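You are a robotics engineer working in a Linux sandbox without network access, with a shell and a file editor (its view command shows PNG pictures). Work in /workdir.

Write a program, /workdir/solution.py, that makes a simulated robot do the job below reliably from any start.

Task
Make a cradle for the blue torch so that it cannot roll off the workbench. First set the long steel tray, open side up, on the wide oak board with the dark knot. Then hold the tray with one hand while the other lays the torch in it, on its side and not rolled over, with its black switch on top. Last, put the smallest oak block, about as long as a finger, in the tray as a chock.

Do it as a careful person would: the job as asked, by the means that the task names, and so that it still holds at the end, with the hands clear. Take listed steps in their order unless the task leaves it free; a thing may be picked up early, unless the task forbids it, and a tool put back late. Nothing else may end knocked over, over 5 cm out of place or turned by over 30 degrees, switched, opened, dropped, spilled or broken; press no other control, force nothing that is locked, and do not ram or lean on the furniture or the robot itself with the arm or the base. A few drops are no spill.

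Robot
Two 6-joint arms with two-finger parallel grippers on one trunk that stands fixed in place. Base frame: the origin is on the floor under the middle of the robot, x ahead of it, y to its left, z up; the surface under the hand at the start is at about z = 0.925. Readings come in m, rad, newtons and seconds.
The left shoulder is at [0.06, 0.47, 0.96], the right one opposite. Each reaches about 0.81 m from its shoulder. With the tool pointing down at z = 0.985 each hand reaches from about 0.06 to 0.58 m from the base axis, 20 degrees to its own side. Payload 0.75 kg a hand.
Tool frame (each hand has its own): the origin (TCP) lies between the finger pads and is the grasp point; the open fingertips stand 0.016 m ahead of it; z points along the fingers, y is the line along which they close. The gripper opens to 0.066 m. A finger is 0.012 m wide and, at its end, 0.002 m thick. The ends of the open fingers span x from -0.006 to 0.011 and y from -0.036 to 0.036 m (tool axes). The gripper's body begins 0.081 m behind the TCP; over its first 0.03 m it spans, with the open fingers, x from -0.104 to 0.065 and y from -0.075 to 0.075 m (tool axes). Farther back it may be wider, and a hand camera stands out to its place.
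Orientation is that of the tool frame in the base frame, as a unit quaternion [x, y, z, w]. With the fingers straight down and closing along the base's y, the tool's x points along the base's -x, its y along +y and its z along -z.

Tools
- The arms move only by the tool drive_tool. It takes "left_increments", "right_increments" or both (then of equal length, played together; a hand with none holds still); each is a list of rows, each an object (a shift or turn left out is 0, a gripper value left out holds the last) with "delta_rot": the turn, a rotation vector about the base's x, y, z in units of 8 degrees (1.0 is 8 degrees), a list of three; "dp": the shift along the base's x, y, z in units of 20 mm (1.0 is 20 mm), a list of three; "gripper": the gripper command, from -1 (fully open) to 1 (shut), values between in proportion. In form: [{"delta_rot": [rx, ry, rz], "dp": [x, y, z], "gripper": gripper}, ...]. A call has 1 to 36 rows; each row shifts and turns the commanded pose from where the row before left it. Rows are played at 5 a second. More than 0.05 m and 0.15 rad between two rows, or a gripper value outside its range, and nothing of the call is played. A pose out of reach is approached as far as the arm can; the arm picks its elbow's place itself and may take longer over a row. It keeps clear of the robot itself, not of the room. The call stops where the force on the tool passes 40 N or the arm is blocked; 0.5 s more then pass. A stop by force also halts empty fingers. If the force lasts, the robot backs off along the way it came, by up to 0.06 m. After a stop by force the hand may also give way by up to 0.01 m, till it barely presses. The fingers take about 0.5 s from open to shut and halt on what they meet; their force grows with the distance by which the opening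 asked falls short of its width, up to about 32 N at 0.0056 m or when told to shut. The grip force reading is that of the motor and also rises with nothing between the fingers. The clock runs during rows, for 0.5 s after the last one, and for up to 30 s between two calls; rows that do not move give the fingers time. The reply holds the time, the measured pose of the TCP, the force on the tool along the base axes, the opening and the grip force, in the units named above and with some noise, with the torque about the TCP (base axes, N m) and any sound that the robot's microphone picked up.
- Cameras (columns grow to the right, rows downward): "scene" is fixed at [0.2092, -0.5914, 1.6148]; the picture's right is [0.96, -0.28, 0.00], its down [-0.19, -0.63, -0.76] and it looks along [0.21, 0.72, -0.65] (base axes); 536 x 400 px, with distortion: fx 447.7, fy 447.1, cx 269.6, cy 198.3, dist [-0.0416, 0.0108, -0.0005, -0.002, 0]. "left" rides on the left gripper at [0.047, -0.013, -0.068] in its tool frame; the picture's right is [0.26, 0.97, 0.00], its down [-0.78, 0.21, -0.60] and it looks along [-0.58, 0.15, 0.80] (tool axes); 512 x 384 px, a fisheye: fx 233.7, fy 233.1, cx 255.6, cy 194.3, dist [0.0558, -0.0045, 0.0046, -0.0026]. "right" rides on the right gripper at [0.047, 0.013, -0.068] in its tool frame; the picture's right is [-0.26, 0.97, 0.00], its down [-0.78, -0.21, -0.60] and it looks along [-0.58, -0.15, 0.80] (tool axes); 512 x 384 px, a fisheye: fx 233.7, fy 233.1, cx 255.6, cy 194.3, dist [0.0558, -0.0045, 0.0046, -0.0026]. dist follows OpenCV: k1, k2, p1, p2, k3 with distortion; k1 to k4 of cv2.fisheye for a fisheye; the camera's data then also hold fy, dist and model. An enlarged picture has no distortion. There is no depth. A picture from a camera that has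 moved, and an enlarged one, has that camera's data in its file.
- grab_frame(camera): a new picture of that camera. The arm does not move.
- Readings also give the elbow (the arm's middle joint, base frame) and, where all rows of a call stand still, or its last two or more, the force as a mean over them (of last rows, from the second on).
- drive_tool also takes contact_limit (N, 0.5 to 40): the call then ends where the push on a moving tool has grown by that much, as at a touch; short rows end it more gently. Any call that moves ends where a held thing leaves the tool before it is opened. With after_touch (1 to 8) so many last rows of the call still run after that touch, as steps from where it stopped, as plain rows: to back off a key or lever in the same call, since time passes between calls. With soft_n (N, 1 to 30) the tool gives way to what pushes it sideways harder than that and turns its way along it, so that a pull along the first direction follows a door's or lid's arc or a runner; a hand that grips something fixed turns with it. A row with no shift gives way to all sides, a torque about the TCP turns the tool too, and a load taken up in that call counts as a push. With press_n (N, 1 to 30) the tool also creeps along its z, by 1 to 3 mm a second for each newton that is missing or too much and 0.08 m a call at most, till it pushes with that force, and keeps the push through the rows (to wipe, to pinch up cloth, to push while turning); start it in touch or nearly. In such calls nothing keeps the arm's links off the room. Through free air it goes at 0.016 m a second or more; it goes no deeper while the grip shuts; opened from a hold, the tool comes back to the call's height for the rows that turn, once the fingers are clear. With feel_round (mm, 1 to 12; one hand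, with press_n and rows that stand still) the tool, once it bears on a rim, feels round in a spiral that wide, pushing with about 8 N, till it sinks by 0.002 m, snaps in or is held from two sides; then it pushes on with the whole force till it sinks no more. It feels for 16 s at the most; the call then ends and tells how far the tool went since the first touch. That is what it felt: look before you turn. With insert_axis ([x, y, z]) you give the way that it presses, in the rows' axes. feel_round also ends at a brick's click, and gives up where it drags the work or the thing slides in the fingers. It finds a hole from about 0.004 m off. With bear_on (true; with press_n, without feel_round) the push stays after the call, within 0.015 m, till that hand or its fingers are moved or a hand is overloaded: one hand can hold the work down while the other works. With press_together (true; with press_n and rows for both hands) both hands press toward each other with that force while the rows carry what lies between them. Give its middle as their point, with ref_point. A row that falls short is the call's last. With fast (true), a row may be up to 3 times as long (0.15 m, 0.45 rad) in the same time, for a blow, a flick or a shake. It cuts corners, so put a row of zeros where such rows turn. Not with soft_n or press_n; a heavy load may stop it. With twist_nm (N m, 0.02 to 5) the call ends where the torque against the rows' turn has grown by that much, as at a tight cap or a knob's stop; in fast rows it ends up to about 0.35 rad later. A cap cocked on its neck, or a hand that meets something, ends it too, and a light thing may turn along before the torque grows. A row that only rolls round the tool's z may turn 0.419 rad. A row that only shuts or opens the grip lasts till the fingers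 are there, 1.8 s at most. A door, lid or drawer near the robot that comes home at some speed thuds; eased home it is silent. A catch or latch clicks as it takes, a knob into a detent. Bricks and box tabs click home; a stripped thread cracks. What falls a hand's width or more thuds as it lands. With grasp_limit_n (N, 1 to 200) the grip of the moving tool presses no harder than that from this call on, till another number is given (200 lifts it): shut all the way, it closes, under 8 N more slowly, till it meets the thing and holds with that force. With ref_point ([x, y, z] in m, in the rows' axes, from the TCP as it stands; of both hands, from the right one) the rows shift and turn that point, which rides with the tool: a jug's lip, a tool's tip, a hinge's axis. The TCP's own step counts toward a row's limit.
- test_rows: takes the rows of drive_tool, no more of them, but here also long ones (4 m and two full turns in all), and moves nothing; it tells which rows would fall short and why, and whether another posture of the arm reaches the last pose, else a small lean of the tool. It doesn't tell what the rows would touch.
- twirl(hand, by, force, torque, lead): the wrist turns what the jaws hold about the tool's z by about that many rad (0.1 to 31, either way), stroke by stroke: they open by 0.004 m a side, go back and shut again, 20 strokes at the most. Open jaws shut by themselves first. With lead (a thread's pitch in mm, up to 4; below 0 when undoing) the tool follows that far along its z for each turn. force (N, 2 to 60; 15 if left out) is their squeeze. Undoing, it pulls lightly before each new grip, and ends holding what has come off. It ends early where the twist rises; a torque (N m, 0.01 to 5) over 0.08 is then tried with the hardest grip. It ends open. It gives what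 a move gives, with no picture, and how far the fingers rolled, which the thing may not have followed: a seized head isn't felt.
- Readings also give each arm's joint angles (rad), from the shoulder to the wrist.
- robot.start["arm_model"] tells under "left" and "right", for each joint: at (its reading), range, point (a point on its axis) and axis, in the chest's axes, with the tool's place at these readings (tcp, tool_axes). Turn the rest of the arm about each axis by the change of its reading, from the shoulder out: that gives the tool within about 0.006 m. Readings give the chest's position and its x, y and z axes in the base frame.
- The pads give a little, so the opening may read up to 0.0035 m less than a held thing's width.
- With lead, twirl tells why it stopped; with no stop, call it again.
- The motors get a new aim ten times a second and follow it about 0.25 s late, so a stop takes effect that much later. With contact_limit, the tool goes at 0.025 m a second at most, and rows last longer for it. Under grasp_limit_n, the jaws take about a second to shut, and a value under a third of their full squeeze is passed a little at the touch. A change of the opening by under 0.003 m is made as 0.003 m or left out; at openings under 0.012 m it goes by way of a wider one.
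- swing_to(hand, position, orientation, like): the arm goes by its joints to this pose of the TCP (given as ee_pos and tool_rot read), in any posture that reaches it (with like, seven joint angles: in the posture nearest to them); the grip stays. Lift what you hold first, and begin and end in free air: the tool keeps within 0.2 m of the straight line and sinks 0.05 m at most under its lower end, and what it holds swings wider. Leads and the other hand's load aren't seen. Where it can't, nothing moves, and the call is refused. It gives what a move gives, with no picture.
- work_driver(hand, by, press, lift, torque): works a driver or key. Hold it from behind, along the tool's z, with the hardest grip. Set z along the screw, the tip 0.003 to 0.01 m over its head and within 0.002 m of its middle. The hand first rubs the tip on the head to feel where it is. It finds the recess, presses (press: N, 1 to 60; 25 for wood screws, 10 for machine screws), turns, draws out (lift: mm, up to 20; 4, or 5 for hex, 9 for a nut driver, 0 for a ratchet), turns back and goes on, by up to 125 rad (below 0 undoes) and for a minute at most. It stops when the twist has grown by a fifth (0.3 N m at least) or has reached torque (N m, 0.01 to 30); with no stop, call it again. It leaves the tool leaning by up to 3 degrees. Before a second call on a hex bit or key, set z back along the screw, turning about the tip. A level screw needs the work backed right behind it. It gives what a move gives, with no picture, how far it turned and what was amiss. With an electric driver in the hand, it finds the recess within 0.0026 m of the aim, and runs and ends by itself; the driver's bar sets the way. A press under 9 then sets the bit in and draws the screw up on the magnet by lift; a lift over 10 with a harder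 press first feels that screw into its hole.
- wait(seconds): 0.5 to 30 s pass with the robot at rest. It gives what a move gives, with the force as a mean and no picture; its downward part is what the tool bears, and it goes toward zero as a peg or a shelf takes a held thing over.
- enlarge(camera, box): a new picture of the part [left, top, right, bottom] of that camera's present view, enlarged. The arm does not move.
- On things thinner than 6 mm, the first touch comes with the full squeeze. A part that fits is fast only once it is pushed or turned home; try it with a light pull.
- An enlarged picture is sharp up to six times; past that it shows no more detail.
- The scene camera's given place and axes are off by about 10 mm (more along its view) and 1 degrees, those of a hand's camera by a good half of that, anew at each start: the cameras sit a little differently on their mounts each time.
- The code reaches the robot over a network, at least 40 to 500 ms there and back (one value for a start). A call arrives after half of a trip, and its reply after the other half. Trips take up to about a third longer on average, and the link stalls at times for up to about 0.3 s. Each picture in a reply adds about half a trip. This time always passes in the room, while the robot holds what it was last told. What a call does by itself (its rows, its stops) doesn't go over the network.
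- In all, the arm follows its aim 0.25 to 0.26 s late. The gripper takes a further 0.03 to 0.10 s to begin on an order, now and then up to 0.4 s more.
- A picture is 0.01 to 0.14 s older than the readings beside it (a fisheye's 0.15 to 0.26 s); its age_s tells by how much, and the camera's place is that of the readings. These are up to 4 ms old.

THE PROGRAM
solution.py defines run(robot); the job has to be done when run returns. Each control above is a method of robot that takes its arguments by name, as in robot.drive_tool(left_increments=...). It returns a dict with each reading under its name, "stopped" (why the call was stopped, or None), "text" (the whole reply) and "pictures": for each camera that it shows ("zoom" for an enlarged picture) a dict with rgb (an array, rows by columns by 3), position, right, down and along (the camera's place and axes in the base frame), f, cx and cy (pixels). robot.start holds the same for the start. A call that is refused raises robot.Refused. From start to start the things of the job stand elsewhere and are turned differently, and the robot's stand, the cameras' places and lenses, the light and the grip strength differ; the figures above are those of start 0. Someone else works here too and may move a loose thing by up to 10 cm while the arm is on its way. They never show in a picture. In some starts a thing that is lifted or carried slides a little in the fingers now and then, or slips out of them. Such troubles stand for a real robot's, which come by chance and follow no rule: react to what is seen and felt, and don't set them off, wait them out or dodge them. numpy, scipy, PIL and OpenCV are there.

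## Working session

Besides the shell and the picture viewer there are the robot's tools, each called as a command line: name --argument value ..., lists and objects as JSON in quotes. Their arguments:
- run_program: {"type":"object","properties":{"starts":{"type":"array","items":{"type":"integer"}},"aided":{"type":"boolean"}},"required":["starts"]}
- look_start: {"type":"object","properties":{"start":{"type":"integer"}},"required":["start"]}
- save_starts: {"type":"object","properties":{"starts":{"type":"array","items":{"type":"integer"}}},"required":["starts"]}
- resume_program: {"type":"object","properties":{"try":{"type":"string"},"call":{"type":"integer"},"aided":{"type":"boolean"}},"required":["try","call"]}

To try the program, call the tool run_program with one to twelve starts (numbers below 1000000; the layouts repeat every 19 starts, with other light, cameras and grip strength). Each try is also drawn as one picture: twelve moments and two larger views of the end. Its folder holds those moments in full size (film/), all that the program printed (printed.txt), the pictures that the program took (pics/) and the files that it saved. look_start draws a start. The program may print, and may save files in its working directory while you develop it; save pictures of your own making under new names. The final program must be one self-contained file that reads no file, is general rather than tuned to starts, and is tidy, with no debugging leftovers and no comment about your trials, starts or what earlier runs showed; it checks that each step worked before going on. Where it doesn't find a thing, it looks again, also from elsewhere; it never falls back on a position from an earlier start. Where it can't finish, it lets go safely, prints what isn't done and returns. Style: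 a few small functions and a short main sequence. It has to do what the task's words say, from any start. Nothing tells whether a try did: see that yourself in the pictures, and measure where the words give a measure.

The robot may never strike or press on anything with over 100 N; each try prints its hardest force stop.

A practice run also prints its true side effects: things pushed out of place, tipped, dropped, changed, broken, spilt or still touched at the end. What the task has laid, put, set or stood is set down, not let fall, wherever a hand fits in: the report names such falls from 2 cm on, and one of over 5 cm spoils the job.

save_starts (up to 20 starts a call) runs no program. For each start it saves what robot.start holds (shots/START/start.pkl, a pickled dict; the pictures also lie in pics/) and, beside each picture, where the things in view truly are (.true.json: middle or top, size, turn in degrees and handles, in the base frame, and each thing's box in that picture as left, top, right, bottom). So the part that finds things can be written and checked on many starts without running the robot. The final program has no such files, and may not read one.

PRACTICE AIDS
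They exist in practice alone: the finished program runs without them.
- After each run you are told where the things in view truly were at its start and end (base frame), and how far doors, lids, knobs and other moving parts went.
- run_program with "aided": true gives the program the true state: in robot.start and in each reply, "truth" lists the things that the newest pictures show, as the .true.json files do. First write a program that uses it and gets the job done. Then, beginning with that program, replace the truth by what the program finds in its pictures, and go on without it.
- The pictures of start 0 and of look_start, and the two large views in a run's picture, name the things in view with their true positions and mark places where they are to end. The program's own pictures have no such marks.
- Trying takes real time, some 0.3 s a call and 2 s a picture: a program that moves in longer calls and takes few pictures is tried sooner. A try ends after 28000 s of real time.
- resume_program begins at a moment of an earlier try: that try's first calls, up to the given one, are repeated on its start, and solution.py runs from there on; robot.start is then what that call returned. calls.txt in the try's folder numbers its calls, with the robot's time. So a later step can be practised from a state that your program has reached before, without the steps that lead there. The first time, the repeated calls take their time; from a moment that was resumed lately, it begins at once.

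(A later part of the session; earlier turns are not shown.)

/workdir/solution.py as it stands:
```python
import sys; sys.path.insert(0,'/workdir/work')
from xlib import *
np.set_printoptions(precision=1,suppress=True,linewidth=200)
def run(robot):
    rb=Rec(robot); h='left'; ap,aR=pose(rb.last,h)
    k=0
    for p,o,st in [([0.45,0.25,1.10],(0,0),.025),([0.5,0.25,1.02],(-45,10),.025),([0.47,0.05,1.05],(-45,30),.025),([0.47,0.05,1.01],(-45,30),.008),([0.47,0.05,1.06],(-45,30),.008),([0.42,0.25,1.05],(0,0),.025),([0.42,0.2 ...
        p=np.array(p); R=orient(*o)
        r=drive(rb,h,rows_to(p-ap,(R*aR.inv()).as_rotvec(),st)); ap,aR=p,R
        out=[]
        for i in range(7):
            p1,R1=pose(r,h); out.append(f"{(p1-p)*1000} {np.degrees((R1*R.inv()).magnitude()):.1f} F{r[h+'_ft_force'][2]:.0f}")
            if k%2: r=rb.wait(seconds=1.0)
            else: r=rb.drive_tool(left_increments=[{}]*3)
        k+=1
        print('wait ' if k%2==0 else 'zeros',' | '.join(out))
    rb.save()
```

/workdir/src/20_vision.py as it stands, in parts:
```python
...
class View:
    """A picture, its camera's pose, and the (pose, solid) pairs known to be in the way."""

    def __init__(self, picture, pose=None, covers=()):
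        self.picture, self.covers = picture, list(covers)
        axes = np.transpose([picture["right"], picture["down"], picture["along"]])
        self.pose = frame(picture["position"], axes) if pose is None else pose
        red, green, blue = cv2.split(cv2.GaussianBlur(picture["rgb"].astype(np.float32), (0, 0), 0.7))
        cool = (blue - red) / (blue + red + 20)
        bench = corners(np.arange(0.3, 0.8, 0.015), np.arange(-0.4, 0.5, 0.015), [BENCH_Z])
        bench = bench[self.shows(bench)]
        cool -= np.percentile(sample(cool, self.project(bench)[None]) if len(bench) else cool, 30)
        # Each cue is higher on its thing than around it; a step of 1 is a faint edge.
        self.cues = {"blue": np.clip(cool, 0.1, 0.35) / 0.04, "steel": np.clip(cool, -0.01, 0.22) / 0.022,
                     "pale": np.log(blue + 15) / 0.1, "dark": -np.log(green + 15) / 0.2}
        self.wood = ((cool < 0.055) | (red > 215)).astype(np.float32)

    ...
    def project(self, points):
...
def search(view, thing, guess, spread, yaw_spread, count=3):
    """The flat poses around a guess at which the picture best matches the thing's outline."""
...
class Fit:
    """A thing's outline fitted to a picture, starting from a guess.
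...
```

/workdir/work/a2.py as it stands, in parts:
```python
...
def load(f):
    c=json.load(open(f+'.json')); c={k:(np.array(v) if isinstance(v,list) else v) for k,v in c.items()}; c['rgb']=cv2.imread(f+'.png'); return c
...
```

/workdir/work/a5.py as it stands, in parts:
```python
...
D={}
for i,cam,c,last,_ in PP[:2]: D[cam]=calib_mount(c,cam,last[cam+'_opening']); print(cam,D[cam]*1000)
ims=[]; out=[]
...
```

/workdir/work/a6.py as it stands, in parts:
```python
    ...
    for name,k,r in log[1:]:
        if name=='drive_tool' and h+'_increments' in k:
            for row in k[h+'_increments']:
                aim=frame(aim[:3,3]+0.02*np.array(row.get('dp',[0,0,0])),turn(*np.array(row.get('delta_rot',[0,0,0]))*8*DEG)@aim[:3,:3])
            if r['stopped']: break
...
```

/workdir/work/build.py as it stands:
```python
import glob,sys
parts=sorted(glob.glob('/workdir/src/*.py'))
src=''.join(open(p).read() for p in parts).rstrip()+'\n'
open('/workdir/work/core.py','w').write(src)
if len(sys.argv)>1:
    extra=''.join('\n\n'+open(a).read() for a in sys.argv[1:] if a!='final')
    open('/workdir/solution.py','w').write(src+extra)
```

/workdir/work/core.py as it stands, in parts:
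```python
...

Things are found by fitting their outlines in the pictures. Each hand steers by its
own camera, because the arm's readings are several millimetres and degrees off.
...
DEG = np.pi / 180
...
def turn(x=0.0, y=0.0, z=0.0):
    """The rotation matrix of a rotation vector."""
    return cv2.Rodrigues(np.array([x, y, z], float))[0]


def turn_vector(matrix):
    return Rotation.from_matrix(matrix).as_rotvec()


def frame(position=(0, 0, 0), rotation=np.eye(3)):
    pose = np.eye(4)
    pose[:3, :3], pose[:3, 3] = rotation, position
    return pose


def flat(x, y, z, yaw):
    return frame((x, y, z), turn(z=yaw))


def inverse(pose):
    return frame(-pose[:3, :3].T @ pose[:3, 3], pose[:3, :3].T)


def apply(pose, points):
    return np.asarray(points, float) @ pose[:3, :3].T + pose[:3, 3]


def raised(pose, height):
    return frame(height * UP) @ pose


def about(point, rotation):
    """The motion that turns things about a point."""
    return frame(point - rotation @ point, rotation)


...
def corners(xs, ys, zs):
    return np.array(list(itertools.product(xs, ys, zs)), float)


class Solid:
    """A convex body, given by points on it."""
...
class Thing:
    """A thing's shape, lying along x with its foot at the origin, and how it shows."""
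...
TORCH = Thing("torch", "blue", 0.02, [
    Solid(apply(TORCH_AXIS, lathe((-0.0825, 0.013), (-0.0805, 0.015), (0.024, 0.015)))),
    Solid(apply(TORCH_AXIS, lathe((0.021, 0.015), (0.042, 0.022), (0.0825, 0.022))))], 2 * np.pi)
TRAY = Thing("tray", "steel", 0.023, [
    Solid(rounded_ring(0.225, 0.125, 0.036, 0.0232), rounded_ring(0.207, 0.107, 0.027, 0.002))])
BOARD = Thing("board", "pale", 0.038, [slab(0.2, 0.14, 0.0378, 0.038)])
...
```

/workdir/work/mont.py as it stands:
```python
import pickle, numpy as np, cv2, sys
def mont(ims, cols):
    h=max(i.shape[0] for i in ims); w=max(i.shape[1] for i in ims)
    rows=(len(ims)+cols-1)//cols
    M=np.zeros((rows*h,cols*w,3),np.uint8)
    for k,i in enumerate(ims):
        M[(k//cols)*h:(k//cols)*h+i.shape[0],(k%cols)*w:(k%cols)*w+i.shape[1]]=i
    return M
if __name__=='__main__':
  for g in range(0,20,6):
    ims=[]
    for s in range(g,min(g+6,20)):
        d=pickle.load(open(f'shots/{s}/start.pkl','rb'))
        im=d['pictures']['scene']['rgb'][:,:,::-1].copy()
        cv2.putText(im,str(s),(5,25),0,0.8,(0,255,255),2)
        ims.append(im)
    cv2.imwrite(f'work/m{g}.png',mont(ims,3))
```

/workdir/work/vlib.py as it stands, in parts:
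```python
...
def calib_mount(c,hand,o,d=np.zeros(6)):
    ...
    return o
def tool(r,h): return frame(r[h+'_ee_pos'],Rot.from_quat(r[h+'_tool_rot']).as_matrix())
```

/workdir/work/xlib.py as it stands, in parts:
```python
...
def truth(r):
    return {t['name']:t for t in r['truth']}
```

View /workdir/runs/004_start18/film.png

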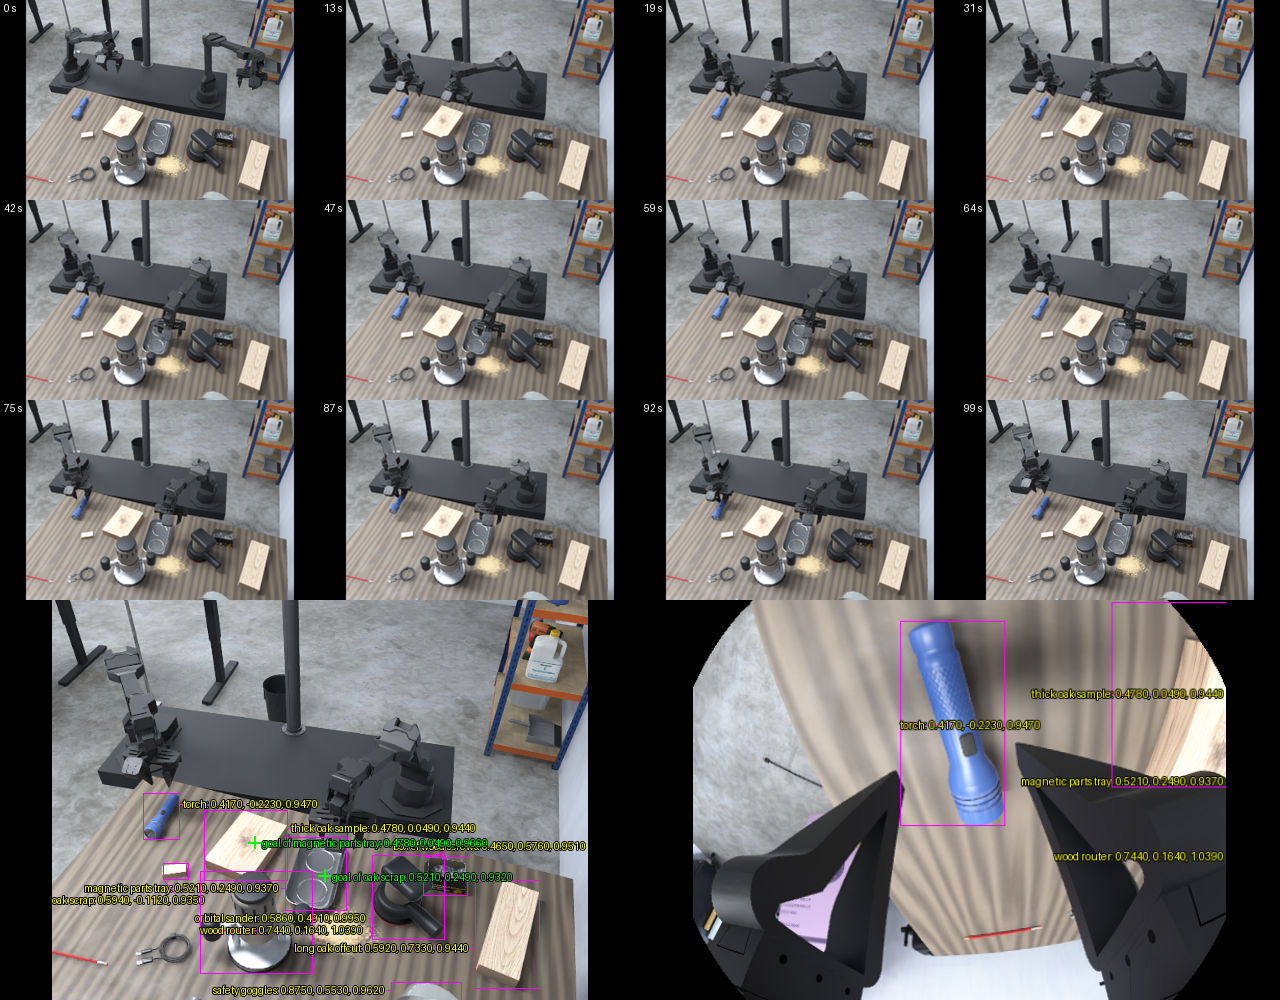

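```bash
cd /workdir && cat > src/30_arm.py <<'E'


# ---------------------------------------------------------------- the arms

UPPER_ARM, FOREARM, HAND = 0.30585, 0.3, 0.2
WIDE = 0.066
BODY = [Solid(corners((-0.025, 0.025), (-0.075, 0.075), (-0.12, -0.075))),
        Solid(corners((-0.104, 0.065), (-0.025, 0.025), (-0.125, -0.081))),
        Solid(corners((-0.04, 0.04), (-0.04, 0.04), (-0.24, -0.1)))]


def fingers(opening, *sections):
    """Both fingers as solids, from cross-sections (x from, x to, y from, y to, z)."""
    points = np.vstack([corners(s[:2], s[2:4], s[4:]) for s in sections]) + [0, opening / 2, 0]
    return [Solid(points), Solid(points * [1, -1, 1])]


FINGER_END = (-0.0027, 0.0072, 0.0001, 0.0014, 0.016), (-0.0154, 0.0144, 0.0036, 0.0174, -0.02)
FINGER_STEM = *FINGER_END, (-0.032, 0.012, 0.006, 0.03, -0.065)
FINGER_ROOT = ((-0.01, 0.014, 0.003, 0.022, -0.018), (-0.01, 0.028, 0.003, 0.023, -0.032),
               (-0.01, 0.032, 0.003, 0.023, -0.046), (-0.01, 0.022, 0.003, 0.023, -0.07))


def hand_at(position, heading=0.0, pitch=0.0, roll=0.0):
    """A tool pose with the fingers down, leaning forward by pitch and to the left by roll."""
    return frame(position, turn(z=heading) @ turn(x=roll) @ turn(y=np.pi - pitch))


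def wrist_of(pose):
    return pose[:3, 3] - HAND * pose[:3, 2]


class Arm:
    """One arm: moves its tool to true poses, as far as its camera has told it its errors."""

    def __init__(self, robot, side):
        self.robot, self.side, self.reply = robot, side, robot.start
        chest = frame(robot.start["chest position"], np.transpose(robot.start["chest axes"]))
        self.shoulder = apply(chest, robot.start["arm_model"][side]["point"][1])
        self.tilt, self.shift, self.mount = np.eye(3), np.zeros(3), np.eye(4)
        self.aim = self.reading

    def call(self, control, **arguments):
        self.reply = getattr(self.robot, control)(**arguments)
        return self.reply

    @property
    def reading(self):
        return frame(self.reply[self.side + "_ee_pos"],
                     Rotation.from_quat(self.reply[self.side + "_tool_rot"]).as_matrix())

    @property
    def opening(self):
        return self.reply[self.side + "_opening"]

    @property
    def pose(self):
        return frame(self.shift) @ about(wrist_of(self.reading), self.tilt) @ self.reading

    def reading_at(self, pose):
        return frame(-self.shift) @ about(wrist_of(pose), self.tilt.T) @ pose

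    def learn(self, error):
        """Take in that the tool's true pose is error @ pose."""
        pose = error @ self.pose
        self.tilt, self.shift = error[:3, :3] @ self.tilt, wrist_of(pose) - wrist_of(self.reading)

    def posture(self, reading):
        """The wrist's distance and bearing from the shoulder, and its three joint angles."""
        x, y, z = wrist = wrist_of(reading) - self.shoulder
        stretch, bearing = np.linalg.norm(wrist), np.arctan2(y, x)
        bend = np.arccos(np.clip((FOREARM ** 2 + stretch ** 2 - UPPER_ARM ** 2) / (2 * FOREARM * stretch), -1, 1))
        m = (turn(z=bearing) @ turn(y=np.arctan2(np.hypot(x, y), z) + bend)).T @ reading[:3, :3]
        return stretch, bearing, np.arctan2(m[1, 2], m[0, 2]), np.arccos(m[2, 2]), np.arctan2(m[2, 1], -m[2, 0])

    def effort(self, pose):
        """How awkward a pose is for the arm: 0 when easy, 1 at its limits."""
        stretch, _, twist, flex, spin = self.posture(self.reading_at(pose))
        return max(0, (stretch - 0.54) / 0.052, (0.26 - stretch) / 0.06, (abs(twist) - 1.2) / 0.8,
                   (flex - 1.9) / 0.24, (0.5 - flex) / 0.3, (abs(spin) - 2.5) / 0.45)

    def rows_to(self, goal, step):
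        """Rows that take the aim to the goal, the wrist going straight and the hand the allowed way round."""
        start = self.aim
        change = np.subtract(self.posture(goal), self.posture(start))
        yaw = change[1] - change[4]
        rest = turn_vector(turn(z=-yaw) @ goal[:3, :3] @ start[:3, :3].T)
        way = max(np.linalg.norm(wrist_of(goal) - wrist_of(start)), np.linalg.norm(goal[:3, 3] - start[:3, 3]))
        count = int(max(way / step, (abs(yaw + rest[2]) + np.linalg.norm(rest[:2])) / min(6 * step, 0.13))) + 1
        poses = []
        for t in np.linspace(0, 1, count + 1):
            rotation = turn(z=t * yaw) @ turn(*t * rest) @ start[:3, :3]
            poses.append(frame((1 - t) * wrist_of(start) + t * wrist_of(goal) + HAND * rotation[:, 2], rotation))
        return [{"dp": ((b - a)[:3, 3] / 0.02).tolist(),
                 "delta_rot": (turn_vector(b[:3, :3] @ a[:3, :3].T) / (8 * DEG)).tolist()}
                for a, b in zip(poses, poses[1:])]

    def drive(self, aim, step=0.025, **options):
        """Move the commanded pose; tells whether the move ran to its end."""
        rows = self.rows_to(aim, step) + [{}]
        for k in range(0, len(rows), 36):
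            if self.call("drive_tool", **{self.side + "_increments": rows[k:k + 36]}, **options)["stopped"]:
                self.aim = self.reading
                return False
        self.aim = aim
        return True

    def aim_for(self, pose):
        """The command that reaches a pose if the tool keeps trailing as it does now."""
        goal, now = self.reading_at(pose), self.reading
        return frame(self.aim[:3, 3] + goal[:3, 3] - now[:3, 3], goal[:3, :3] @ now[:3, :3].T @ self.aim[:3, :3])

    def miss(self, pose):
        """How far the tool is from a pose, a degree counting as 1.5 mm."""
        gap = inverse(self.pose) @ pose
        return max(np.linalg.norm(gap[:3, 3]), 0.086 * np.linalg.norm(turn_vector(gap[:3, :3])))

    def move(self, pose, tolerance=0.02, step=0.025):
        """Go to a pose and correct what the soft joints leave over."""
        for _ in range(4):
            far = self.miss(pose) > 0.1
            self.drive(raised(self.reading_at(pose), 0.008) if far else self.aim_for(pose), step)
            if self.miss(pose) < tolerance:
                return

    def set_jaws(self, opening, force=200):
        rows = [{"gripper": float(np.clip(1 - 2 * opening / WIDE, -1, 1))}, {}, {}]
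        self.call("drive_tool", **{self.side + "_increments": rows}, grasp_limit_n=force)

    def covers(self):
        """The fingers, as they stand in the way of the hand's own camera."""
        return [(self.pose, s) for part in (FINGER_STEM, FINGER_ROOT) for s in fingers(self.opening, *part)]

    def look(self, covers=(), box=None):
        reply = self.call("enlarge", camera=self.side, box=box) if box else self.call("grab_frame", camera=self.side)
        picture = reply["pictures"]["zoom" if box else self.side]
        return View(picture, self.pose @ self.mount @ inverse(self.reading), self.covers() + list(covers))

    def calibrate(self):
        """Find how the camera truly sits on the hand, from where it sees the open fingers."""
        view = self.look()
        view.covers = []
        fit = Fit(view, Thing("fingers", "dark", 0, fingers(self.opening, *FINGER_END)), self.pose, view.eye,
                  (0.004, 0.006, 0.004, 0.006), (24, 12, 6, 3))
        self.mount = inverse(fit.skew @ fit.pose) @ self.pose @ self.mount
        return fit
E
python3 - <<'E'
import re
p='/workdir/src/20_vision.py'; s=open(p).read()
s=s.replace('''"""A picture, its camera's pose, and the (pose, solid) pairs known to be in the way."""

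    def __init__(self, picture, pose=None, covers=()):''','''"""A picture, the correction of its camera's pose, and the (pose, solid) pairs in the way."""

    def __init__(self, picture, correction=np.eye(4), covers=()):''')
s=s.replace('''self.pose = frame(picture["position"], axes) if pose is None else pose''','''self.pose = correction @ frame(picture["position"], axes)''')
open(p,'w').write(s)
E
python3 work/build.py && python3 - <<'E'
import pickle
log=pickle.load(open('/workdir/runs/004_start18/log.pkl','rb'))
seen=set()
for n,k,r in log:
    if n not in seen: seen.add(n); print(n,k if n!='drive_tool' else '',list(r.keys()))
print([r for n,k,r in log if n=='grab_frame'][0]['truth'][:3])
E
cat > work/t_mount.py <<'E'
import sys; sys.path.insert(0,'/workdir/work')
from core import *
import vlib,pickle
np.set_printoptions(precision=1,suppress=True,linewidth=200)
class R:
    def __init__(s,r): s.start=r
    def grab_frame(s,camera): return s.start
for st in range(0,60,3):
    r=pickle.load(open(f'/workdir/shots/{st}/start.pkl','rb')); o=[]
    for h in('left','right'):
        a=Arm(R(r),h); f=a.calibrate(); d=vlib.calib_mount(r['pictures'][h],h,a.opening)
        eye=np.array([.0475,.0127*(1 if h=='right' else -1),-.0678])
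        o.append(f"{h} {(apply(a.mount,eye)-eye)*1000} old {d[:3]*1000} sup {f.support:.2f}")
    print(st,*o)
E
python3 work/t_mount.py
```

```text
start {} ['stopped', 'text', 'clock', 'left_ee_pos', 'left_tool_rot', 'left_ft_force', 'left_wrist_torque', 'left_opening', 'left_finger_force', 'left_joint angles', 'left_elbow', 'right_ee_pos', 'right_tool_rot', 'right_ft_force', 'right_wrist_torque', 'right_opening', 'right_finger_force', 'right_joint angles', 'right_elbow', 'chest position', 'chest axes', 'truth', 'pictures', 'arm_model']
drive_tool  ['stopped', 'text', 'clock', 'left_ee_pos', 'left_tool_rot', 'left_ft_force', 'left_wrist_torque', 'left_opening', 'left_finger_force', 'left_joint angles', 'left_elbow', 'right_ee_pos', 'right_tool_rot', 'right_ft_force', 'right_wrist_torque', 'right_opening', 'right_finger_force', 'right_joint angles', 'right_elbow', "right joints allow a turn about the tool's z of", 'chest position', 'chest axes', 'truth', 'pictures']
wait {'seconds': 0.5} ['stopped', 'text', 'clock', 'left_ee_pos', 'left_tool_rot', 'left_ft_force', 'left_mean force', 'left_wrist_torque', 'left_opening', 'left_finger_force', 'left_joint angles', 'left_elbow', 'right_ee_pos', 'right_tool_rot', 'right_ft_force', 'right_mean force', 'right_wrist_torque', 'right_opening', 'right_finger_force', 'right_joint angles', 'right_elbow', 'chest position', 'chest axes', 'truth', 'pictures']
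grab_frame {'camera': 'right'} ['stopped', 'text', 'taken', 'truth', 'pictures']
enlarge {'camera': 'scene', 'box': [65, 123, 205, 228]} ['stopped', 'text', '3.75 times; it has an f, cx and cy of its own', 'truth', 'pictures']
[{'name': 'magnetic parts tray', 'centre': [0.521, 0.248, 0.937], 'size': [0.125, 0.225, 0.024], 'yaw': -90.0, 'tilt': 0, 'foot_top_z': [0.925, 0.949]}, {'name': 'thick oak sample', 'centre': [0.478, 0.049, 0.944], 'size': [0.14, 0.2, 0.038], 'yaw': -102.0, 'tilt': 0, 'foot_top_z': [0.925, 0.963]}, {'name': 'torch', 'centre': [0.421, -0.226, 0.947], 'size': [0.167, 0.044, 0.044], 'yaw': 3.0, 'tilt': 0, 'foot_top_z': [0.925, 0.969], 'handles': [[0.398, -0.228, 0.943]]}]
0 left [-0.5 -4.5  3.4] old [-0.1 -2.8  3.1] sup 0.52 right [-7.9 -1.5  3.5] old [-8.1 -1.   3.8] sup 0.69
3 left [ 1.7  3.3 -3.5] old [ 2.1  2.9 -3.2] sup 0.64 right [-1.5 -4.2 -2.7] old [-0.9 -4.5 -2.4] sup 0.68
6 left [ 7.6 -2.4 -8.4] old [  6.8  -4.  -10.6] sup 0.55 right [-2.3  1.6 -7.6] old [-1.6  2.1 -7.5] sup 0.68
9 left [-5.  -1.4  4.6] old [-7.3  2.4 11.9] sup 0.61 right [-1.3 -2.  -0.2] old [-1.9 -2.1 -0.1] sup 0.67
12 left [-4.  -1.5  0.9] old [-4.4 -1.4  0.9] sup 0.57 right [-5.5 -6.3  1.5] old [-5.8 -6.8  1.6] sup 0.68
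15 left [-3.   6.   7.1] old [-2.8  4.7  7.6] sup 0.61 right [-4.8  2.1  4.9] old [-4.7  2.8  5.5] sup 0.64
18 left [-0.6 -4.1  3.9] old [-0.6 -4.1  4.2] sup 0.58 right [-0.3  0.4 -3.5] old [-0.   1.1 -3.2] sup 0.68
21 left [-6.7  4.2  4.2] old [-7.   3.1  4.6] sup 0.64 right [-1.2  0.1  8.1] old [-0.6 -0.3  8.5] sup 0.67
24 left [-4.7  1.8  3.9] old [-4.9  1.7  3.9] sup 0.62 right [-0.6 -2.4 17.3] old [-0.7 -3.4 17.6] sup 0.64
27 left [-2.2  5.9 -4.1] old [-2.5  5.7 -4.2] sup 0.59 right [  2.1  -6.8 -10.2] old [ 2.5 -6.2 -9.9] sup 0.68
30 left [ 2.4 -3.3 -5.3] old [ 2.2 -3.1 -5.5] sup 0.65 right [ 0.6  1.  -5.8] old [ 0.7  0.2 -5.8] sup 0.68
33 left [ 4.5 -0.9 -5. ] old [ 4.3 -0.6 -4.9] sup 0.66 right [-7.1  0.4 -5.1] old [-6.6  1.3 -4.9] sup 0.68
36 left [-0.1  4.1  3.2] old [0.1 4.1 3.2] sup 0.66 right [-4.   8.4 -1.2] old [-3.3  8.7 -0.8] sup 0.63
39 left [-4.4  1.9 -1.6] old [-4.5  1.8 -1.3] sup 0.65 right [-4.  -1.4 -1.9] old [-3.7 -1.8 -1.9] sup 0.68
42 left [-1.3 -2.3  0.2] old [-1.3 -2.3  0.3] sup 0.56 right [ 1.  -3.   5.9] old [ 0.9 -3.5  6.3] sup 0.67
45 left [-5.7  1.6  0.5] old [-6.4  1.8  0.4] sup 0.64 right [ 1.9  1.3 -0.1] old [-3.9 21.5 -0.7] sup 0.17
48 left [-8.7  0.5 -1.5] old [11.1  2.7 12.3] sup 0.57 right [-2.3  0.8 -2.8] old [-2.7  1.8 -2.4] sup 0.66
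51 left [0.3 0.8 2. ] old [0.5 0.5 2.5] sup 0.68 right [-3.7  0.7  3.1] old [-3.9 -0.4  3. ] sup 0.68
54 left [ 4.8 -0.1 -2.1] old [ 4.9 -0.8 -1.9] sup 0.64 right [ 2.1 -0.9  4.6] old [ 2.3 -0.9  4.8] sup 0.67
57 left [ 4.6 -4.6 -4.6] old [ 4.8 -3.5 -4.6] sup 0.59 right [-5.4 -2.1  0.2] old [-5.  -1.7  0.2] sup 0.68
```

```bash
cd /workdir && python3 - <<'E'
p='/workdir/src/30_arm.py'; s=open(p).read()
s=s.replace('''        reply = self.call("enlarge", camera=self.side, box=box) if box else self.call("grab_frame", camera=self.side)
        picture = reply["pictures"]["zoom" if box else self.side]
''','''        reply = self.robot.enlarge(camera=self.side, box=box) if box else self.robot.grab_frame(camera=self.side)
        picture = reply["pictures"]["zoom" if box else self.side]
''')
open(p,'w').write(s)
E
cat > work/dbg.py <<'E'
"""development helpers appended to experiments"""
import pickle
np.set_printoptions(precision=1,suppress=True,linewidth=200)
NAMES={'magnetic parts tray':('tray',90),'thick oak sample':('board',90),'torch':('torch',0),'oak scrap':('block',0)}
class Rec:
    def __init__(s, robot):
        s.r=robot; s.start=robot.start; s.Refused=robot.Refused; s.log=[('start',{},robot.start)]; s.truth={}; s.note(robot.start)
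    def note(s,r):
        for t in r.get('truth',[]):
            if t['name'] in NAMES: s.truth[NAMES[t['name']][0]]=t
    def __getattr__(s,name):
        def f(**k):
            r=getattr(s.r,name)(**k); s.log.append((name,k,r)); s.note(r)
            if r.get('stopped'): print('   STOP',len(s.log)-1,r['stopped'])
            return r
        return f
    def save(s): pickle.dump(s.log,open('log.pkl','wb'))
    def pose(s,n):
        t=s.truth[n]; return flat(*t['centre'][:2],t['foot_top_z'][0],(t['yaw']+NAMES[t['name']][1])*DEG)
    def say(s,n):
        t=s.truth[n]; return f"{n} {t['centre']} yaw {t['yaw']} tilt {t['tilt']} z {t['foot_top_z']}"
def gap(a,b): 
    return f"{(a[:3,3]-b[:3,3])*1000}mm {turn_vector(a[:3,:3]@b[:3,:3].T)/DEG}deg"
def zoom_at(rb,p,half=45):
    u=View(rb.start['pictures']['scene']).project(np.array(p)); u=np.clip(u,[half*1.33,half],[535-half*1.33,399-half])
    return rb.enlarge(camera='scene',box=[int(u[0]-half*1.33),int(u[1]-half),int(u[0]+half*1.33),int(u[1]+half)])
E
cat > work/e1.py <<'E'
def locate(a,th,pose,first=False):
    v=a.look()
    if first: pose=search(v,th,pose,(0.07,0.07),0.3)[0][1]
    f=Fit(v,th,pose,a.pose[:3,3],(0.02,0.1,0.012,0.07) if first else (0.02,0.1,0.004,0.02),(16,10,6,3,3))
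    a.learn(inverse(f.skew))
    print(f"  locate {th.name} m {f.matched:.2f} s {f.support:.2f} tilt {turn_vector(a.tilt)/DEG} shift {a.shift*1000} moved {gap(f.pose,pose)} doubt {f.doubt*[1000,1000,57,1000,57,57]}")
    return f.pose
def run(robot):
    rb=Rec(robot); a=Arm(rb,'left')
    try:
        T=rb.pose('tray')
        a.move(raised(a.pose,0.03)); a.move(T@hand_at((-0.07,0.02,0.19)))
        f=a.calibrate(); print('mount',f.support,gap(a.mount,np.eye(4)))
        T=locate(a,TRAY,T,True)
        for roll,pitch,z in ((0,0,.022),(10,10,.022),(20,15,.022),(20,15,.028)):
            G=hand_at((0,0.058+(z-.016)*np.tan(roll*DEG),z),0,pitch*DEG,-roll*DEG)
            a.set_jaws(0.028)
            a.move(raised(T@G,0.10)); T=locate(a,TRAY,T)
            a.move(raised(T@G,0.04),0.004,0.012); T=locate(a,TRAY,T)
            a.move(raised(T@G,0.022),0.003,0.008); print(' pre',gap(a.pose,raised(T@G,0.022)))
            a.move(T@G,0.003,0.006); print('ROLL',roll,pitch,z,'at',gap(a.pose,T@G),'lag',gap(a.aim,a.reading),rb.say('tray'))
            a.set_jaws(0); print(' shut',a.opening,a.reply['left_finger_force'],gap(a.pose,T@G),rb.say('tray'))
            a.move(raised(T@G,0.06),0.004,0.008); print(' up',a.opening,gap(a.pose,raised(T@G,.06)),rb.say('tray'))
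            a.look(); zoom_at(rb,a.pose[:3,3]+[0,0,.03])
            a.call('wait',seconds=5); print(' later',a.opening,rb.say('tray'))
            a.move(raised(T@G,0.0),0.004,0.006); print(' down',a.opening,gap(a.pose,T@G),rb.say('tray'))
            a.set_jaws(0.028); print(' open',rb.say('tray'))
            a.move(raised(T@G,0.05),0.02,0.01)
    finally: rb.save()
E
python3 work/build.py work/dbg.py work/e1.py
```

```text
(no output)
```

run_program --starts '[18]' --aided true

```text
start 18: the program ran to its end; ended at 140 s after 93 calls; force stops 1, the hardest at 40 N; side effects: none; picture: runs/008_start18/film.png
truly, at the start (base frame, m): magnetic parts tray middle [0.521, 0.248, 0.937], turned -90.0 degrees; thick oak sample middle [0.478, 0.049, 0.944], turned -102.0 degrees; torch middle [0.421, -0.226, 0.947], turned 3.0 degrees; magnet tray top [0.521, 0.248, 0.929], turned -90.0 degrees; oak scrap middle [0.594, -0.112, 0.935], turned 114.0 degrees; box of wood screws middle [0.465, 0.576, 0.951], turned -90.0 degrees; long oak offcut middle [0.592, 0.733, 0.944], turned -104.0 degrees; orbital sander middle [0.586, 0.491, 0.995], turned 50.0 degrees
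truly, at the end (base frame, m): magnetic parts tray middle [0.524, 0.251, 0.937], turned -93.0 degrees; thick oak sample middle [0.478, 0.049, 0.944], turned -102.0 degrees; torch middle [0.421, -0.226, 0.947], turned 3.0 degrees; magnet tray top [0.524, 0.251, 0.929], turned -93.0 degrees; oak scrap middle [0.594, -0.112, 0.935], turned 114.0 degrees; orbital sander middle [0.586, 0.491, 0.995], turned 50.0 degrees; wood router middle [0.744, 0.164, 1.039], turned -70.0 degrees; box of wood screws middle [0.465, 0.576, 0.951], turned -90.0 degrees; safety goggles middle [0.875, 0.553, 0.962], turned -120.0 degrees; long oak offcut middle [0.592, 0.733, 0.944], turned -104.0 degrees
5, 0.949]
 up 0.0024 [1.3 0.7 1.2]mm [ 0.5 -0.  -0. ]deg tray [0.522, 0.256, 0.988] yaw -91.0 tilt 9 z [0.961, 1.014]
 later 0.0024 tray [0.523, 0.256, 0.991] yaw -91.0 tilt 9 z [0.963, 1.018]
 down 0.0037 [0.4 2.4 0.9]mm [-0.1 -0.2  0.3]deg tray [0.52, 0.257, 0.937] yaw -92.0 tilt 0 z [0.925, 0.949]
 open tray [0.52, 0.257, 0.937] yaw -92.0 tilt 0 z [0.925, 0.949]
  locate tray m 0.45 s 0.79 tilt [ 2.2  4.8 -0.1] shift [16.5 -7.8  3.6] moved [2.8 2.7 0. ]mm [0.  0.  0.4]deg doubt [3.8 1.7 0.4 1.9 0.9 0.8]
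  locate tray m 0.30 s 0.67 tilt [ 2.2  4.8 -0.1] shift [16.7 -7.8  4. ] moved [-2.   2.1  0. ]mm [0.  0.  1.2]deg doubt [4.3 0.7 0.3 2.1 1.  0.7]
 pre [ 0.4 -0.1 -0.9]mm [-0.1 -0.3 -0.1]deg
ROLL 20 15 0.022 at [-0.6 -0.   2. ]mm [-0.4 -0.1  0.4]deg lag [ 2.1  1.7 -3.6]mm [-0.6  0.4 -0.7]deg tray [0.52, 0.257, 0.937] yaw -92.0 tilt 0 z [0.925, 0.949]
 shut 0.0027 26.7 [-0.3  0.9  1. ]mm [-0.1 -0.3 -0.1]deg tray [0.52, 0.257, 0.937] yaw -92.0 tilt 0 z [0.925, 0.949]
 up 0.0024 [ 2.1 -0.1 -0.1]mm [0.2 0.2 0. ]deg tray [0.526, 0.256, 0.993] yaw -91.0 tilt 2 z [0.976, 1.011]
 later 0.0024 tray [0.527, 0.256, 0.996] yaw -91.0 tilt 3 z [0.978, 1.014]
 down 0.0024 [ 1.7 -1.4  5.4]mm [-0.5 -0.6 -0. ]deg tray [0.524, 0.252, 0.939] yaw -92.0 tilt 2 z [0.925, 0.954]
 open tray [0.524, 0.252, 0.937] yaw -92.0 tilt 0 z [0.925, 0.949]
  locate tray m 0.56 s 1.00 tilt [ 2.2  4.7 -0.1] shift [16.1 -8.   1.9] moved [ 1.9 -3.4  0. ]mm [ 0.   0.  -1.9]deg doubt [3.6 1.4 0.3 1.9 0.8 0.8]
  locate tray m 0.45 s 0.99 tilt [ 2.1  4.5 -0.1] shift [15.7 -7.5  2.4] moved [ 2.2 -0.2  0. ]mm [0.  0.  0.4]deg doubt [4.3 0.6 0.3 2.2 0.9 0.7]
 pre [ 0.1  0.8 -2.9]mm [0.1 0.4 0.2]deg
ROLL 20 15 0.028 at [-0.7 -0.7  2.5]mm [-0.1 -0.3  0.1]deg lag [ 2.4  0.2 -2.4]mm [-0.8  0.  -0.7]deg tray [0.524, 0.252, 0.937] yaw -92.0 tilt 0 z [0.925, 0.949]
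 shut 0.0027 27.0 [-1.1 -0.4  1.3]mm [-0.2 -0.2  0.1]deg tray [0.524, 0.252, 0.937] yaw -92.0 tilt 0 z [0.925, 0.949]
 up 0.0024 [ 1.  -1.1  1.2]mm [ 0.4  0.3 -0.2]deg tray [0.529, 0.251, 0.992] yaw -92.0 tilt 2 z [0.975, 1.008]
 later 0.0024 tray [0.529, 0.251, 0.994] yaw -92.0 tilt 3 z [0.977, 1.012]
   STOP 88 stopped in row 5 (left hand): the force on the tool passed its limit at 40 N (the readings are from after the stop); the commanded pose is now the measured one
 down 0.0024 [-0.4  0.5  4.7]mm [-0.  -0.5  0. ]deg tray [0.524, 0.251, 0.937] yaw -93.0 tilt 0 z [0.925, 0.95]
 open tray [0.524, 0.251, 0.937] yaw -93.0 tilt 0 z [0.925, 0.949]
```

```bash
cd /workdir && head -28 runs/008_start18/printed.txt | cut -c1-210; ls runs/008_start18/pics/*.png | tr '\n' ' '; cat work/sheet.py
```

```text
mount 0.4868421052631579 [-0.5 -4.   3.5]mm [ 0.2  0.  -0.2]deg
  locate tray m 0.77 s 0.95 tilt [2.9 2.6 0. ] shift [  9.1 -10.1  -0.1] moved [-11.6   9.7   0. ]mm [ 0.   0.  -2.5]deg doubt [2.1 5.6 0.4 1.7 1.7 0.6]
  locate tray m 0.47 s 1.00 tilt [ 2.9  2.7 -0. ] shift [  9.5 -10.    0.3] moved [1.3 4.  0. ]mm [0.  0.  0.6]deg doubt [3.6 2.2 0.3 1.6 1.  0.8]
  locate tray m 0.36 s 0.98 tilt [ 3.   3.2 -0. ] shift [ 11.3 -10.4  -0.3] moved [-0.5 -0.7  0. ]mm [0.  0.  0.4]deg doubt [4.  1.  0.3 1.8 1.  0.9]
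 pre [-0.3  1.8  1.7]mm [-0.2 -0.4 -0.3]deg
ROLL 0 0 0.022 at [-0.3 -0.9  0.2]mm [-0.2 -0.  -0.3]deg lag [ 3.1 -0.1  1.6]mm [-1.1  0.  -0.1]deg tray [0.521, 0.248, 0.937] yaw -90.0 tilt 0 z [0.925, 0.949]
 shut 0.0065 27.0 [-0.2 -2.5  0.1]mm [-0.6  0.1  0.3]deg tray [0.521, 0.248, 0.937] yaw -90.0 tilt 0 z [0.925, 0.949]
 up 0.0024 [ 0.9 -0.1  1.9]mm [-0.2 -0.2 -0. ]deg tray [0.523, 0.253, 0.979] yaw -90.0 tilt 19 z [0.945, 1.014]
 later 0.0024 tray [0.523, 0.254, 0.98] yaw -90.0 tilt 19 z [0.945, 1.015]
 down 0.0061 [0.2 2.  2.1]mm [-0.  -0.3 -0. ]deg tray [0.521, 0.253, 0.938] yaw -91.0 tilt 1 z [0.925, 0.951]
 open tray [0.521, 0.253, 0.937] yaw -91.0 tilt 0 z [0.925, 0.949]
  locate tray m 0.51 s 1.00 tilt [ 2.9  3.9 -0. ] shift [ 13.5 -10.1   0.8] moved [-0.9  6.6  0. ]mm [ 0.   0.  -0.7]deg doubt [3.2 1.9 0.3 1.7 1.  0.7]
  locate tray m 0.42 s 1.00 tilt [ 2.8  4.4 -0.1] shift [15.4 -9.7  1.9] moved [-0.6 -0.5  0. ]mm [0.  0.  0.2]deg doubt [4.1 0.8 0.3 2.  1.  0.7]
 pre [-0.5 -0.3  2.9]mm [-0.3 -0.5  0.1]deg
ROLL 10 10 0.022 at [ 0.8 -0.6  2.1]mm [ 0.1 -0.1  0.4]deg lag [ 0.9 -0.6 -1.6]mm [-0.8  0.4 -0.6]deg tray [0.521, 0.253, 0.937] yaw -91.0 tilt 0 z [0.925, 0.949]
 shut 0.0037 27.0 [ 0.3 -1.5  1.1]mm [-0.1  0.2  1.1]deg tray [0.521, 0.253, 0.937] yaw -91.0 tilt 0 z [0.925, 0.949]
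 up 0.0024 [1.3 0.7 1.2]mm [ 0.5 -0.  -0. ]deg tray [0.522, 0.256, 0.988] yaw -91.0 tilt 9 z [0.961, 1.014]
 later 0.0024 tray [0.523, 0.256, 0.991] yaw -91.0 tilt 9 z [0.963, 1.018]
 down 0.0037 [0.4 2.4 0.9]mm [-0.1 -0.2  0.3]deg tray [0.52, 0.257, 0.937] yaw -92.0 tilt 0 z [0.925, 0.949]
 open tray [0.52, 0.257, 0.937] yaw -92.0 tilt 0 z [0.925, 0.949]
  locate tray m 0.45 s 0.79 tilt [ 2.2  4.8 -0.1] shift [16.5 -7.8  3.6] moved [2.8 2.7 0. ]mm [0.  0.  0.4]deg doubt [3.8 1.7 0.4 1.9 0.9 0.8]
  locate tray m 0.30 s 0.67 tilt [ 2.2  4.8 -0.1] shift [16.7 -7.8  4. ] moved [-2.   2.1  0. ]mm [0.  0.  1.2]deg doubt [4.3 0.7 0.3 2.1 1.  0.7]
 pre [ 0.4 -0.1 -0.9]mm [-0.1 -0.3 -0.1]deg
ROLL 20 15 0.022 at [-0.6 -0.   2. ]mm [-0.4 -0.1  0.4]deg lag [ 2.1  1.7 -3.6]mm [-0.6  0.4 -0.7]deg tray [0.52, 0.257, 0.937] yaw -92.0 tilt 0 z [0.925, 0.949]
 shut 0.0027 26.7 [-0.3  0.9  1. ]mm [-0.1 -0.3 -0.1]deg tray [0.52, 0.257, 0.937] yaw -92.0 tilt 0 z [0.925, 0.949]
 up 0.0024 [ 2.1 -0.1 -0.1]mm [0.2 0.2 0. ]deg tray [0.526, 0.256, 0.993] yaw -91.0 tilt 2 z [0.976, 1.011]
 later 0.0024 tray [0.527, 0.256, 0.996] yaw -91.0 tilt 3 z [0.978, 1.014]
 down 0.0024 [ 1.7 -1.4  5.4]mm [-0.5 -0.6 -0. ]deg tray [0.524, 0.252, 0.939] yaw -92.0 tilt 2 z [0.925, 0.954]
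runs/008_start18/pics/000_left.png runs/008_start18/pics/000_right.png runs/008_start18/pics/000_scene.png runs/008_start18/pics/004_left.png runs/008_start18/pics/005_left.png runs/008_start18/pics/008_left.png runs/008_start18/pics/013_left.png runs/008_start18/pics/024_left.png runs/008_start18/pics/025_zoom.png runs/008_start18/pics/037_left.png runs/008_start18/pics/039_left.png runs/008_start18/pics/049_left.png runs/008_start18/pics/050_zoom.png runs/008_start18/pics/062_left.png runs/008_start18/pics/066_left.png runs/008_start18/pics/075_left.png runs/008_start18/pics/076_zoom.png runs/008_start18/pics/090_left.png runs/008_start18/pics/095_left.png runs/008_start18/pics/103_left.png runs/008_start18/pics/104_zoom.png import sys, cv2, numpy as np, os
sys.path.insert(0,'/workdir/work')
from mont import mont
out=sys.argv[1]; cols=int(sys.argv[2]); sc=float(os.environ.get('SC',1))
ims=[]
for f in sys.argv[3:]:
    im=cv2.imread(f)
    if sc!=1: im=cv2.resize(im,None,fx=sc,fy=sc,interpolation=cv2.INTER_AREA if sc<1 else cv2.INTER_CUBIC)
    cv2.putText(im,os.path.basename(f)[:-4],(5,18),0,0.55,(0,255,255),1)
    ims.append(im)
cv2.imwrite(out,mont(ims,cols))
```

```bash
cd /workdir/runs/008_start18/pics && SC=0.8 python3 /workdir/work/sheet.py /workdir/work/s.png 3 005_left.png 062_left.png 066_left.png 075_left.png 076_zoom.png 025_zoom.png
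```

```text
(no output)
```

View /workdir/work/s.png

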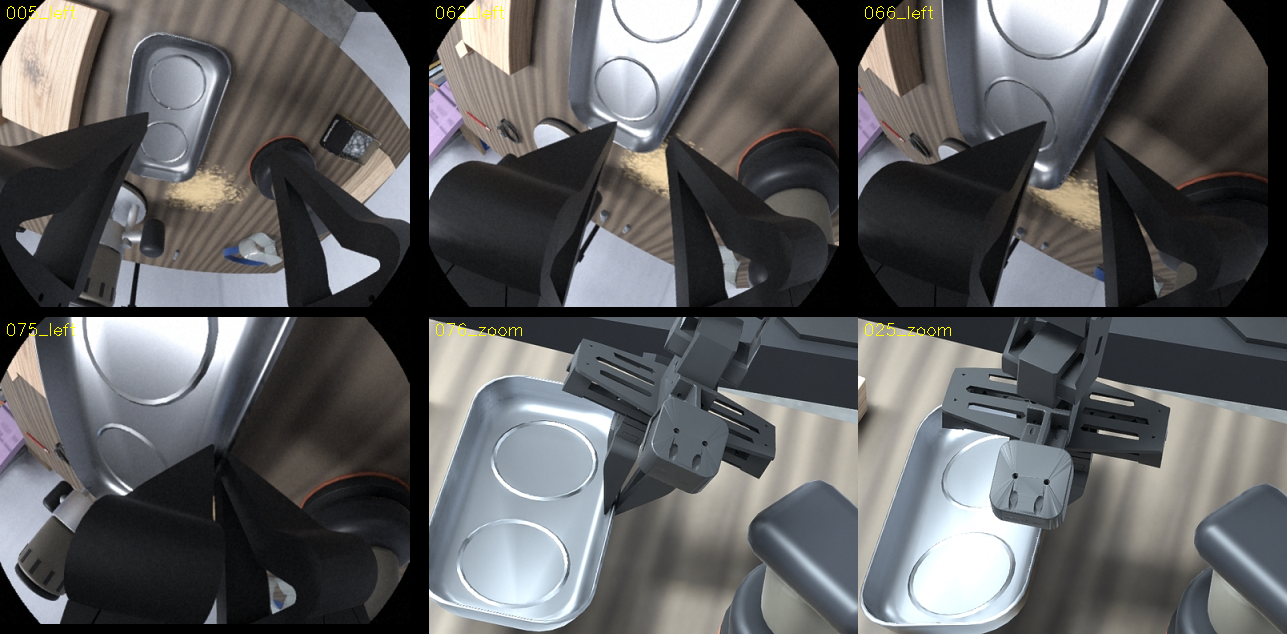

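```bash
cd /workdir
cat > work/e2.py <<'E'
def locate(a,th,pose,first=False,tilt=0.005):
    v=a.look()
    if first: pose=search(v,th,pose,(0.07,0.07),0.3)[0][1]
    f=Fit(v,th,pose,a.pose[:3,3],(0.02,0.1,0.012,0.07) if first else (0.02,0.1,0.004,tilt),(16,10,6,3,3))
    a.learn(inverse(f.skew))
    print(f"  locate {th.name} m {f.matched:.2f} s {f.support:.2f} tilt {turn_vector(a.tilt)/DEG} shift {a.shift*1000} moved {gap(f.pose,pose)}")
    return f.pose
def run(robot):
    rb=Rec(robot); a=Arm(rb,'right')
    try:
        B=rb.pose('board'); T=rb.pose('torch')
        a.move(raised(a.pose,0.03)); a.move(hand_at(B[:3,3]+[-0.09,-0.09,0.2],45*DEG))
        f=a.calibrate(); print('mount',f.support,gap(a.mount,np.eye(4)))
        B=locate(a,BOARD,B,True)
        first=True
        for s,pitch,z in ((0.01,0,0),(0.0,25,0),(0.02,25,0),(0.012,35,0),(0.012,42,0.002)):
            G=hand_at((s,0,0.0193+s*0.05+z),0,pitch*DEG,0)
            a.set_jaws(0.066)
            a.move(raised(T@G,0.12)); T=locate(a,TORCH,T,first); first=False
            a.move(raised(T@G,0.045),0.004,0.012); T=locate(a,TORCH,T)
            a.move(T@G,0.003,0.006); print('S',s,pitch,z,'at',gap(a.pose,T@G),rb.say('torch')); a.look()
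            a.set_jaws(0); print(' shut',a.opening,a.reply['right_finger_force'],gap(a.pose,T@G),rb.say('torch'))
            a.move(raised(T@G,0.06),0.004,0.008); print(' up',a.opening,gap(a.pose,raised(T@G,.06)),rb.say('torch'))
            a.look(); zoom_at(rb,a.pose[:3,3]+[0,0,.03])
            a.call('wait',seconds=8); print(' later',a.opening,rb.say('torch'))
            a.move(raised(T@G,0.0),0.004,0.006); print(' down',a.opening,gap(a.pose,T@G),rb.say('torch'))
            a.set_jaws(0.045); print(' open',rb.say('torch'))
            a.move(raised(T@G,0.05),0.02,0.01); print(' left',rb.say('torch'))
    finally: rb.save()
E
python3 work/build.py work/dbg.py work/e2.py
```

```text
(no output)
```

run_program --starts '[18]' --aided true

```text
start 18: the program ran to its end; ended at 234 s after 172 calls; force stops 0; side effects: none; picture: runs/009_start18/film.png
truly, at the start (base frame, m): magnetic parts tray middle [0.521, 0.248, 0.937], turned -90.0 degrees; thick oak sample middle [0.478, 0.049, 0.944], turned -102.0 degrees; torch middle [0.421, -0.226, 0.947], turned 3.0 degrees; magnet tray top [0.521, 0.248, 0.929], turned -90.0 degrees; oak scrap middle [0.594, -0.112, 0.935], turned 114.0 degrees; box of wood screws middle [0.465, 0.576, 0.951], turned -90.0 degrees; long oak offcut middle [0.592, 0.733, 0.944], turned -104.0 degrees; orbital sander middle [0.586, 0.491, 0.995], turned 50.0 degrees
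truly, at the end (base frame, m): magnetic parts tray middle [0.521, 0.248, 0.937], turned -90.0 degrees; thick oak sample middle [0.478, 0.049, 0.944], turned -102.0 degrees; torch middle [0.421, -0.226, 0.947], turned 3.0 degrees; magnet tray top [0.521, 0.248, 0.929], turned -90.0 degrees; oak scrap middle [0.594, -0.112, 0.935], turned 114.0 degrees; box of wood screws middle [0.465, 0.576, 0.951], turned -90.0 degrees; long oak offcut middle [0.592, 0.733, 0.944], turned -104.0 degrees; orbital sander middle [0.586, 0.491, 0.995], turned 50.0 degrees
1.1 -40.3]deg torch [0.421, -0.226, 0.947] yaw 3.0 tilt 0 z [0.925, 0.969]
 shut 0.0 21.4 [-112.2  -44.2   43.1]mm [ 18.9   1.4 -40.5]deg torch [0.421, -0.226, 0.947] yaw 3.0 tilt 0 z [0.925, 0.969]
 up 0.0 [-111.3  -44.5   34.3]mm [ 17.6   1.8 -41. ]deg torch [0.421, -0.226, 0.947] yaw 3.0 tilt 0 z [0.925, 0.969]
 later 0.0 torch [0.421, -0.226, 0.947] yaw 3.0 tilt 0 z [0.925, 0.969]
 down 0.0 [-112.4  -44.6   45.7]mm [ 19.1   1.2 -40.5]deg torch [0.421, -0.226, 0.947] yaw 3.0 tilt 0 z [0.925, 0.969]
 open torch [0.421, -0.226, 0.947] yaw 3.0 tilt 0 z [0.925, 0.969]
 left torch [0.421, -0.226, 0.947] yaw 3.0 tilt 0 z [0.925, 0.969]
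  locate torch m 1.00 s 1.00 tilt [ 2.3 -1.9 -0. ] shift [-6.7 -8.1  7.5] moved [ 1.5 -3.4  0. ]mm [ 0.   0.  -0.4]deg
  locate torch m 0.93 s 0.95 tilt [ 2.3 -1.8 -0. ] shift [-6.5 -8.   4.8] moved [ 1.6 -0.5  0. ]mm [ 0.   0.  -0.3]deg
S 0.012 35 0 at [-111.9  -45.    44.7]mm [ 25.9   1.5 -36.6]deg torch [0.421, -0.226, 0.947] yaw 3.0 tilt 0 z [0.925, 0.969]
 shut 0.0 20.9 [-112.   -45.1   44.4]mm [ 25.8   1.5 -36.7]deg torch [0.421, -0.226, 0.947] yaw 3.0 tilt 0 z [0.925, 0.969]
 up 0.0 [-111.8  -44.7   33.9]mm [ 24.5   2.1 -37.1]deg torch [0.421, -0.226, 0.947] yaw 3.0 tilt 0 z [0.925, 0.969]
 later 0.0 torch [0.421, -0.226, 0.947] yaw 3.0 tilt 0 z [0.925, 0.969]
 down 0.0 [-112.7  -44.8   44.5]mm [ 25.8   1.6 -36.8]deg torch [0.421, -0.226, 0.947] yaw 3.0 tilt 0 z [0.925, 0.969]
 open torch [0.421, -0.226, 0.947] yaw 3.0 tilt 0 z [0.925, 0.969]
 left torch [0.421, -0.226, 0.947] yaw 3.0 tilt 0 z [0.925, 0.969]
  locate torch m 0.92 s 0.99 tilt [ 2.3 -1.9 -0. ] shift [-6.6 -8.1  6.3] moved [ 0.4 -2.6  0. ]mm [ 0.   0.  -0.3]deg
  locate torch m 0.94 s 0.94 tilt [ 2.3 -1.7 -0. ] shift [-6.2 -8.   3.1] moved [ 2. -0.  0.]mm [ 0.   0.  -0.3]deg
S 0.012 42 0.002 at [-112.2  -44.6   44.4]mm [ 30.4   1.4 -33.5]deg torch [0.421, -0.226, 0.947] yaw 3.0 tilt 0 z [0.925, 0.969]
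 shut 0.0 19.7 [-112.8  -45.    43.6]mm [ 30.2   1.4 -33.3]deg torch [0.421, -0.226, 0.947] yaw 3.0 tilt 0 z [0.925, 0.969]
 up 0.0 [-111.9  -44.6   34.2]mm [ 28.9   1.9 -33.7]deg torch [0.421, -0.226, 0.947] yaw 3.0 tilt 0 z [0.925, 0.969]
 later 0.0 torch [0.421, -0.226, 0.947] yaw 3.0 tilt 0 z [0.925, 0.969]
 down 0.0 [-111.8  -43.8   45. ]mm [ 30.2   1.3 -33.4]deg torch [0.421, -0.226, 0.947] yaw 3.0 tilt 0 z [0.925, 0.969]
 open torch [0.421, -0.226, 0.947] yaw 3.0 tilt 0 z [0.925, 0.969]
 left torch [0.421, -0.226, 0.947] yaw 3.0 tilt 0 z [0.925, 0.969]
```

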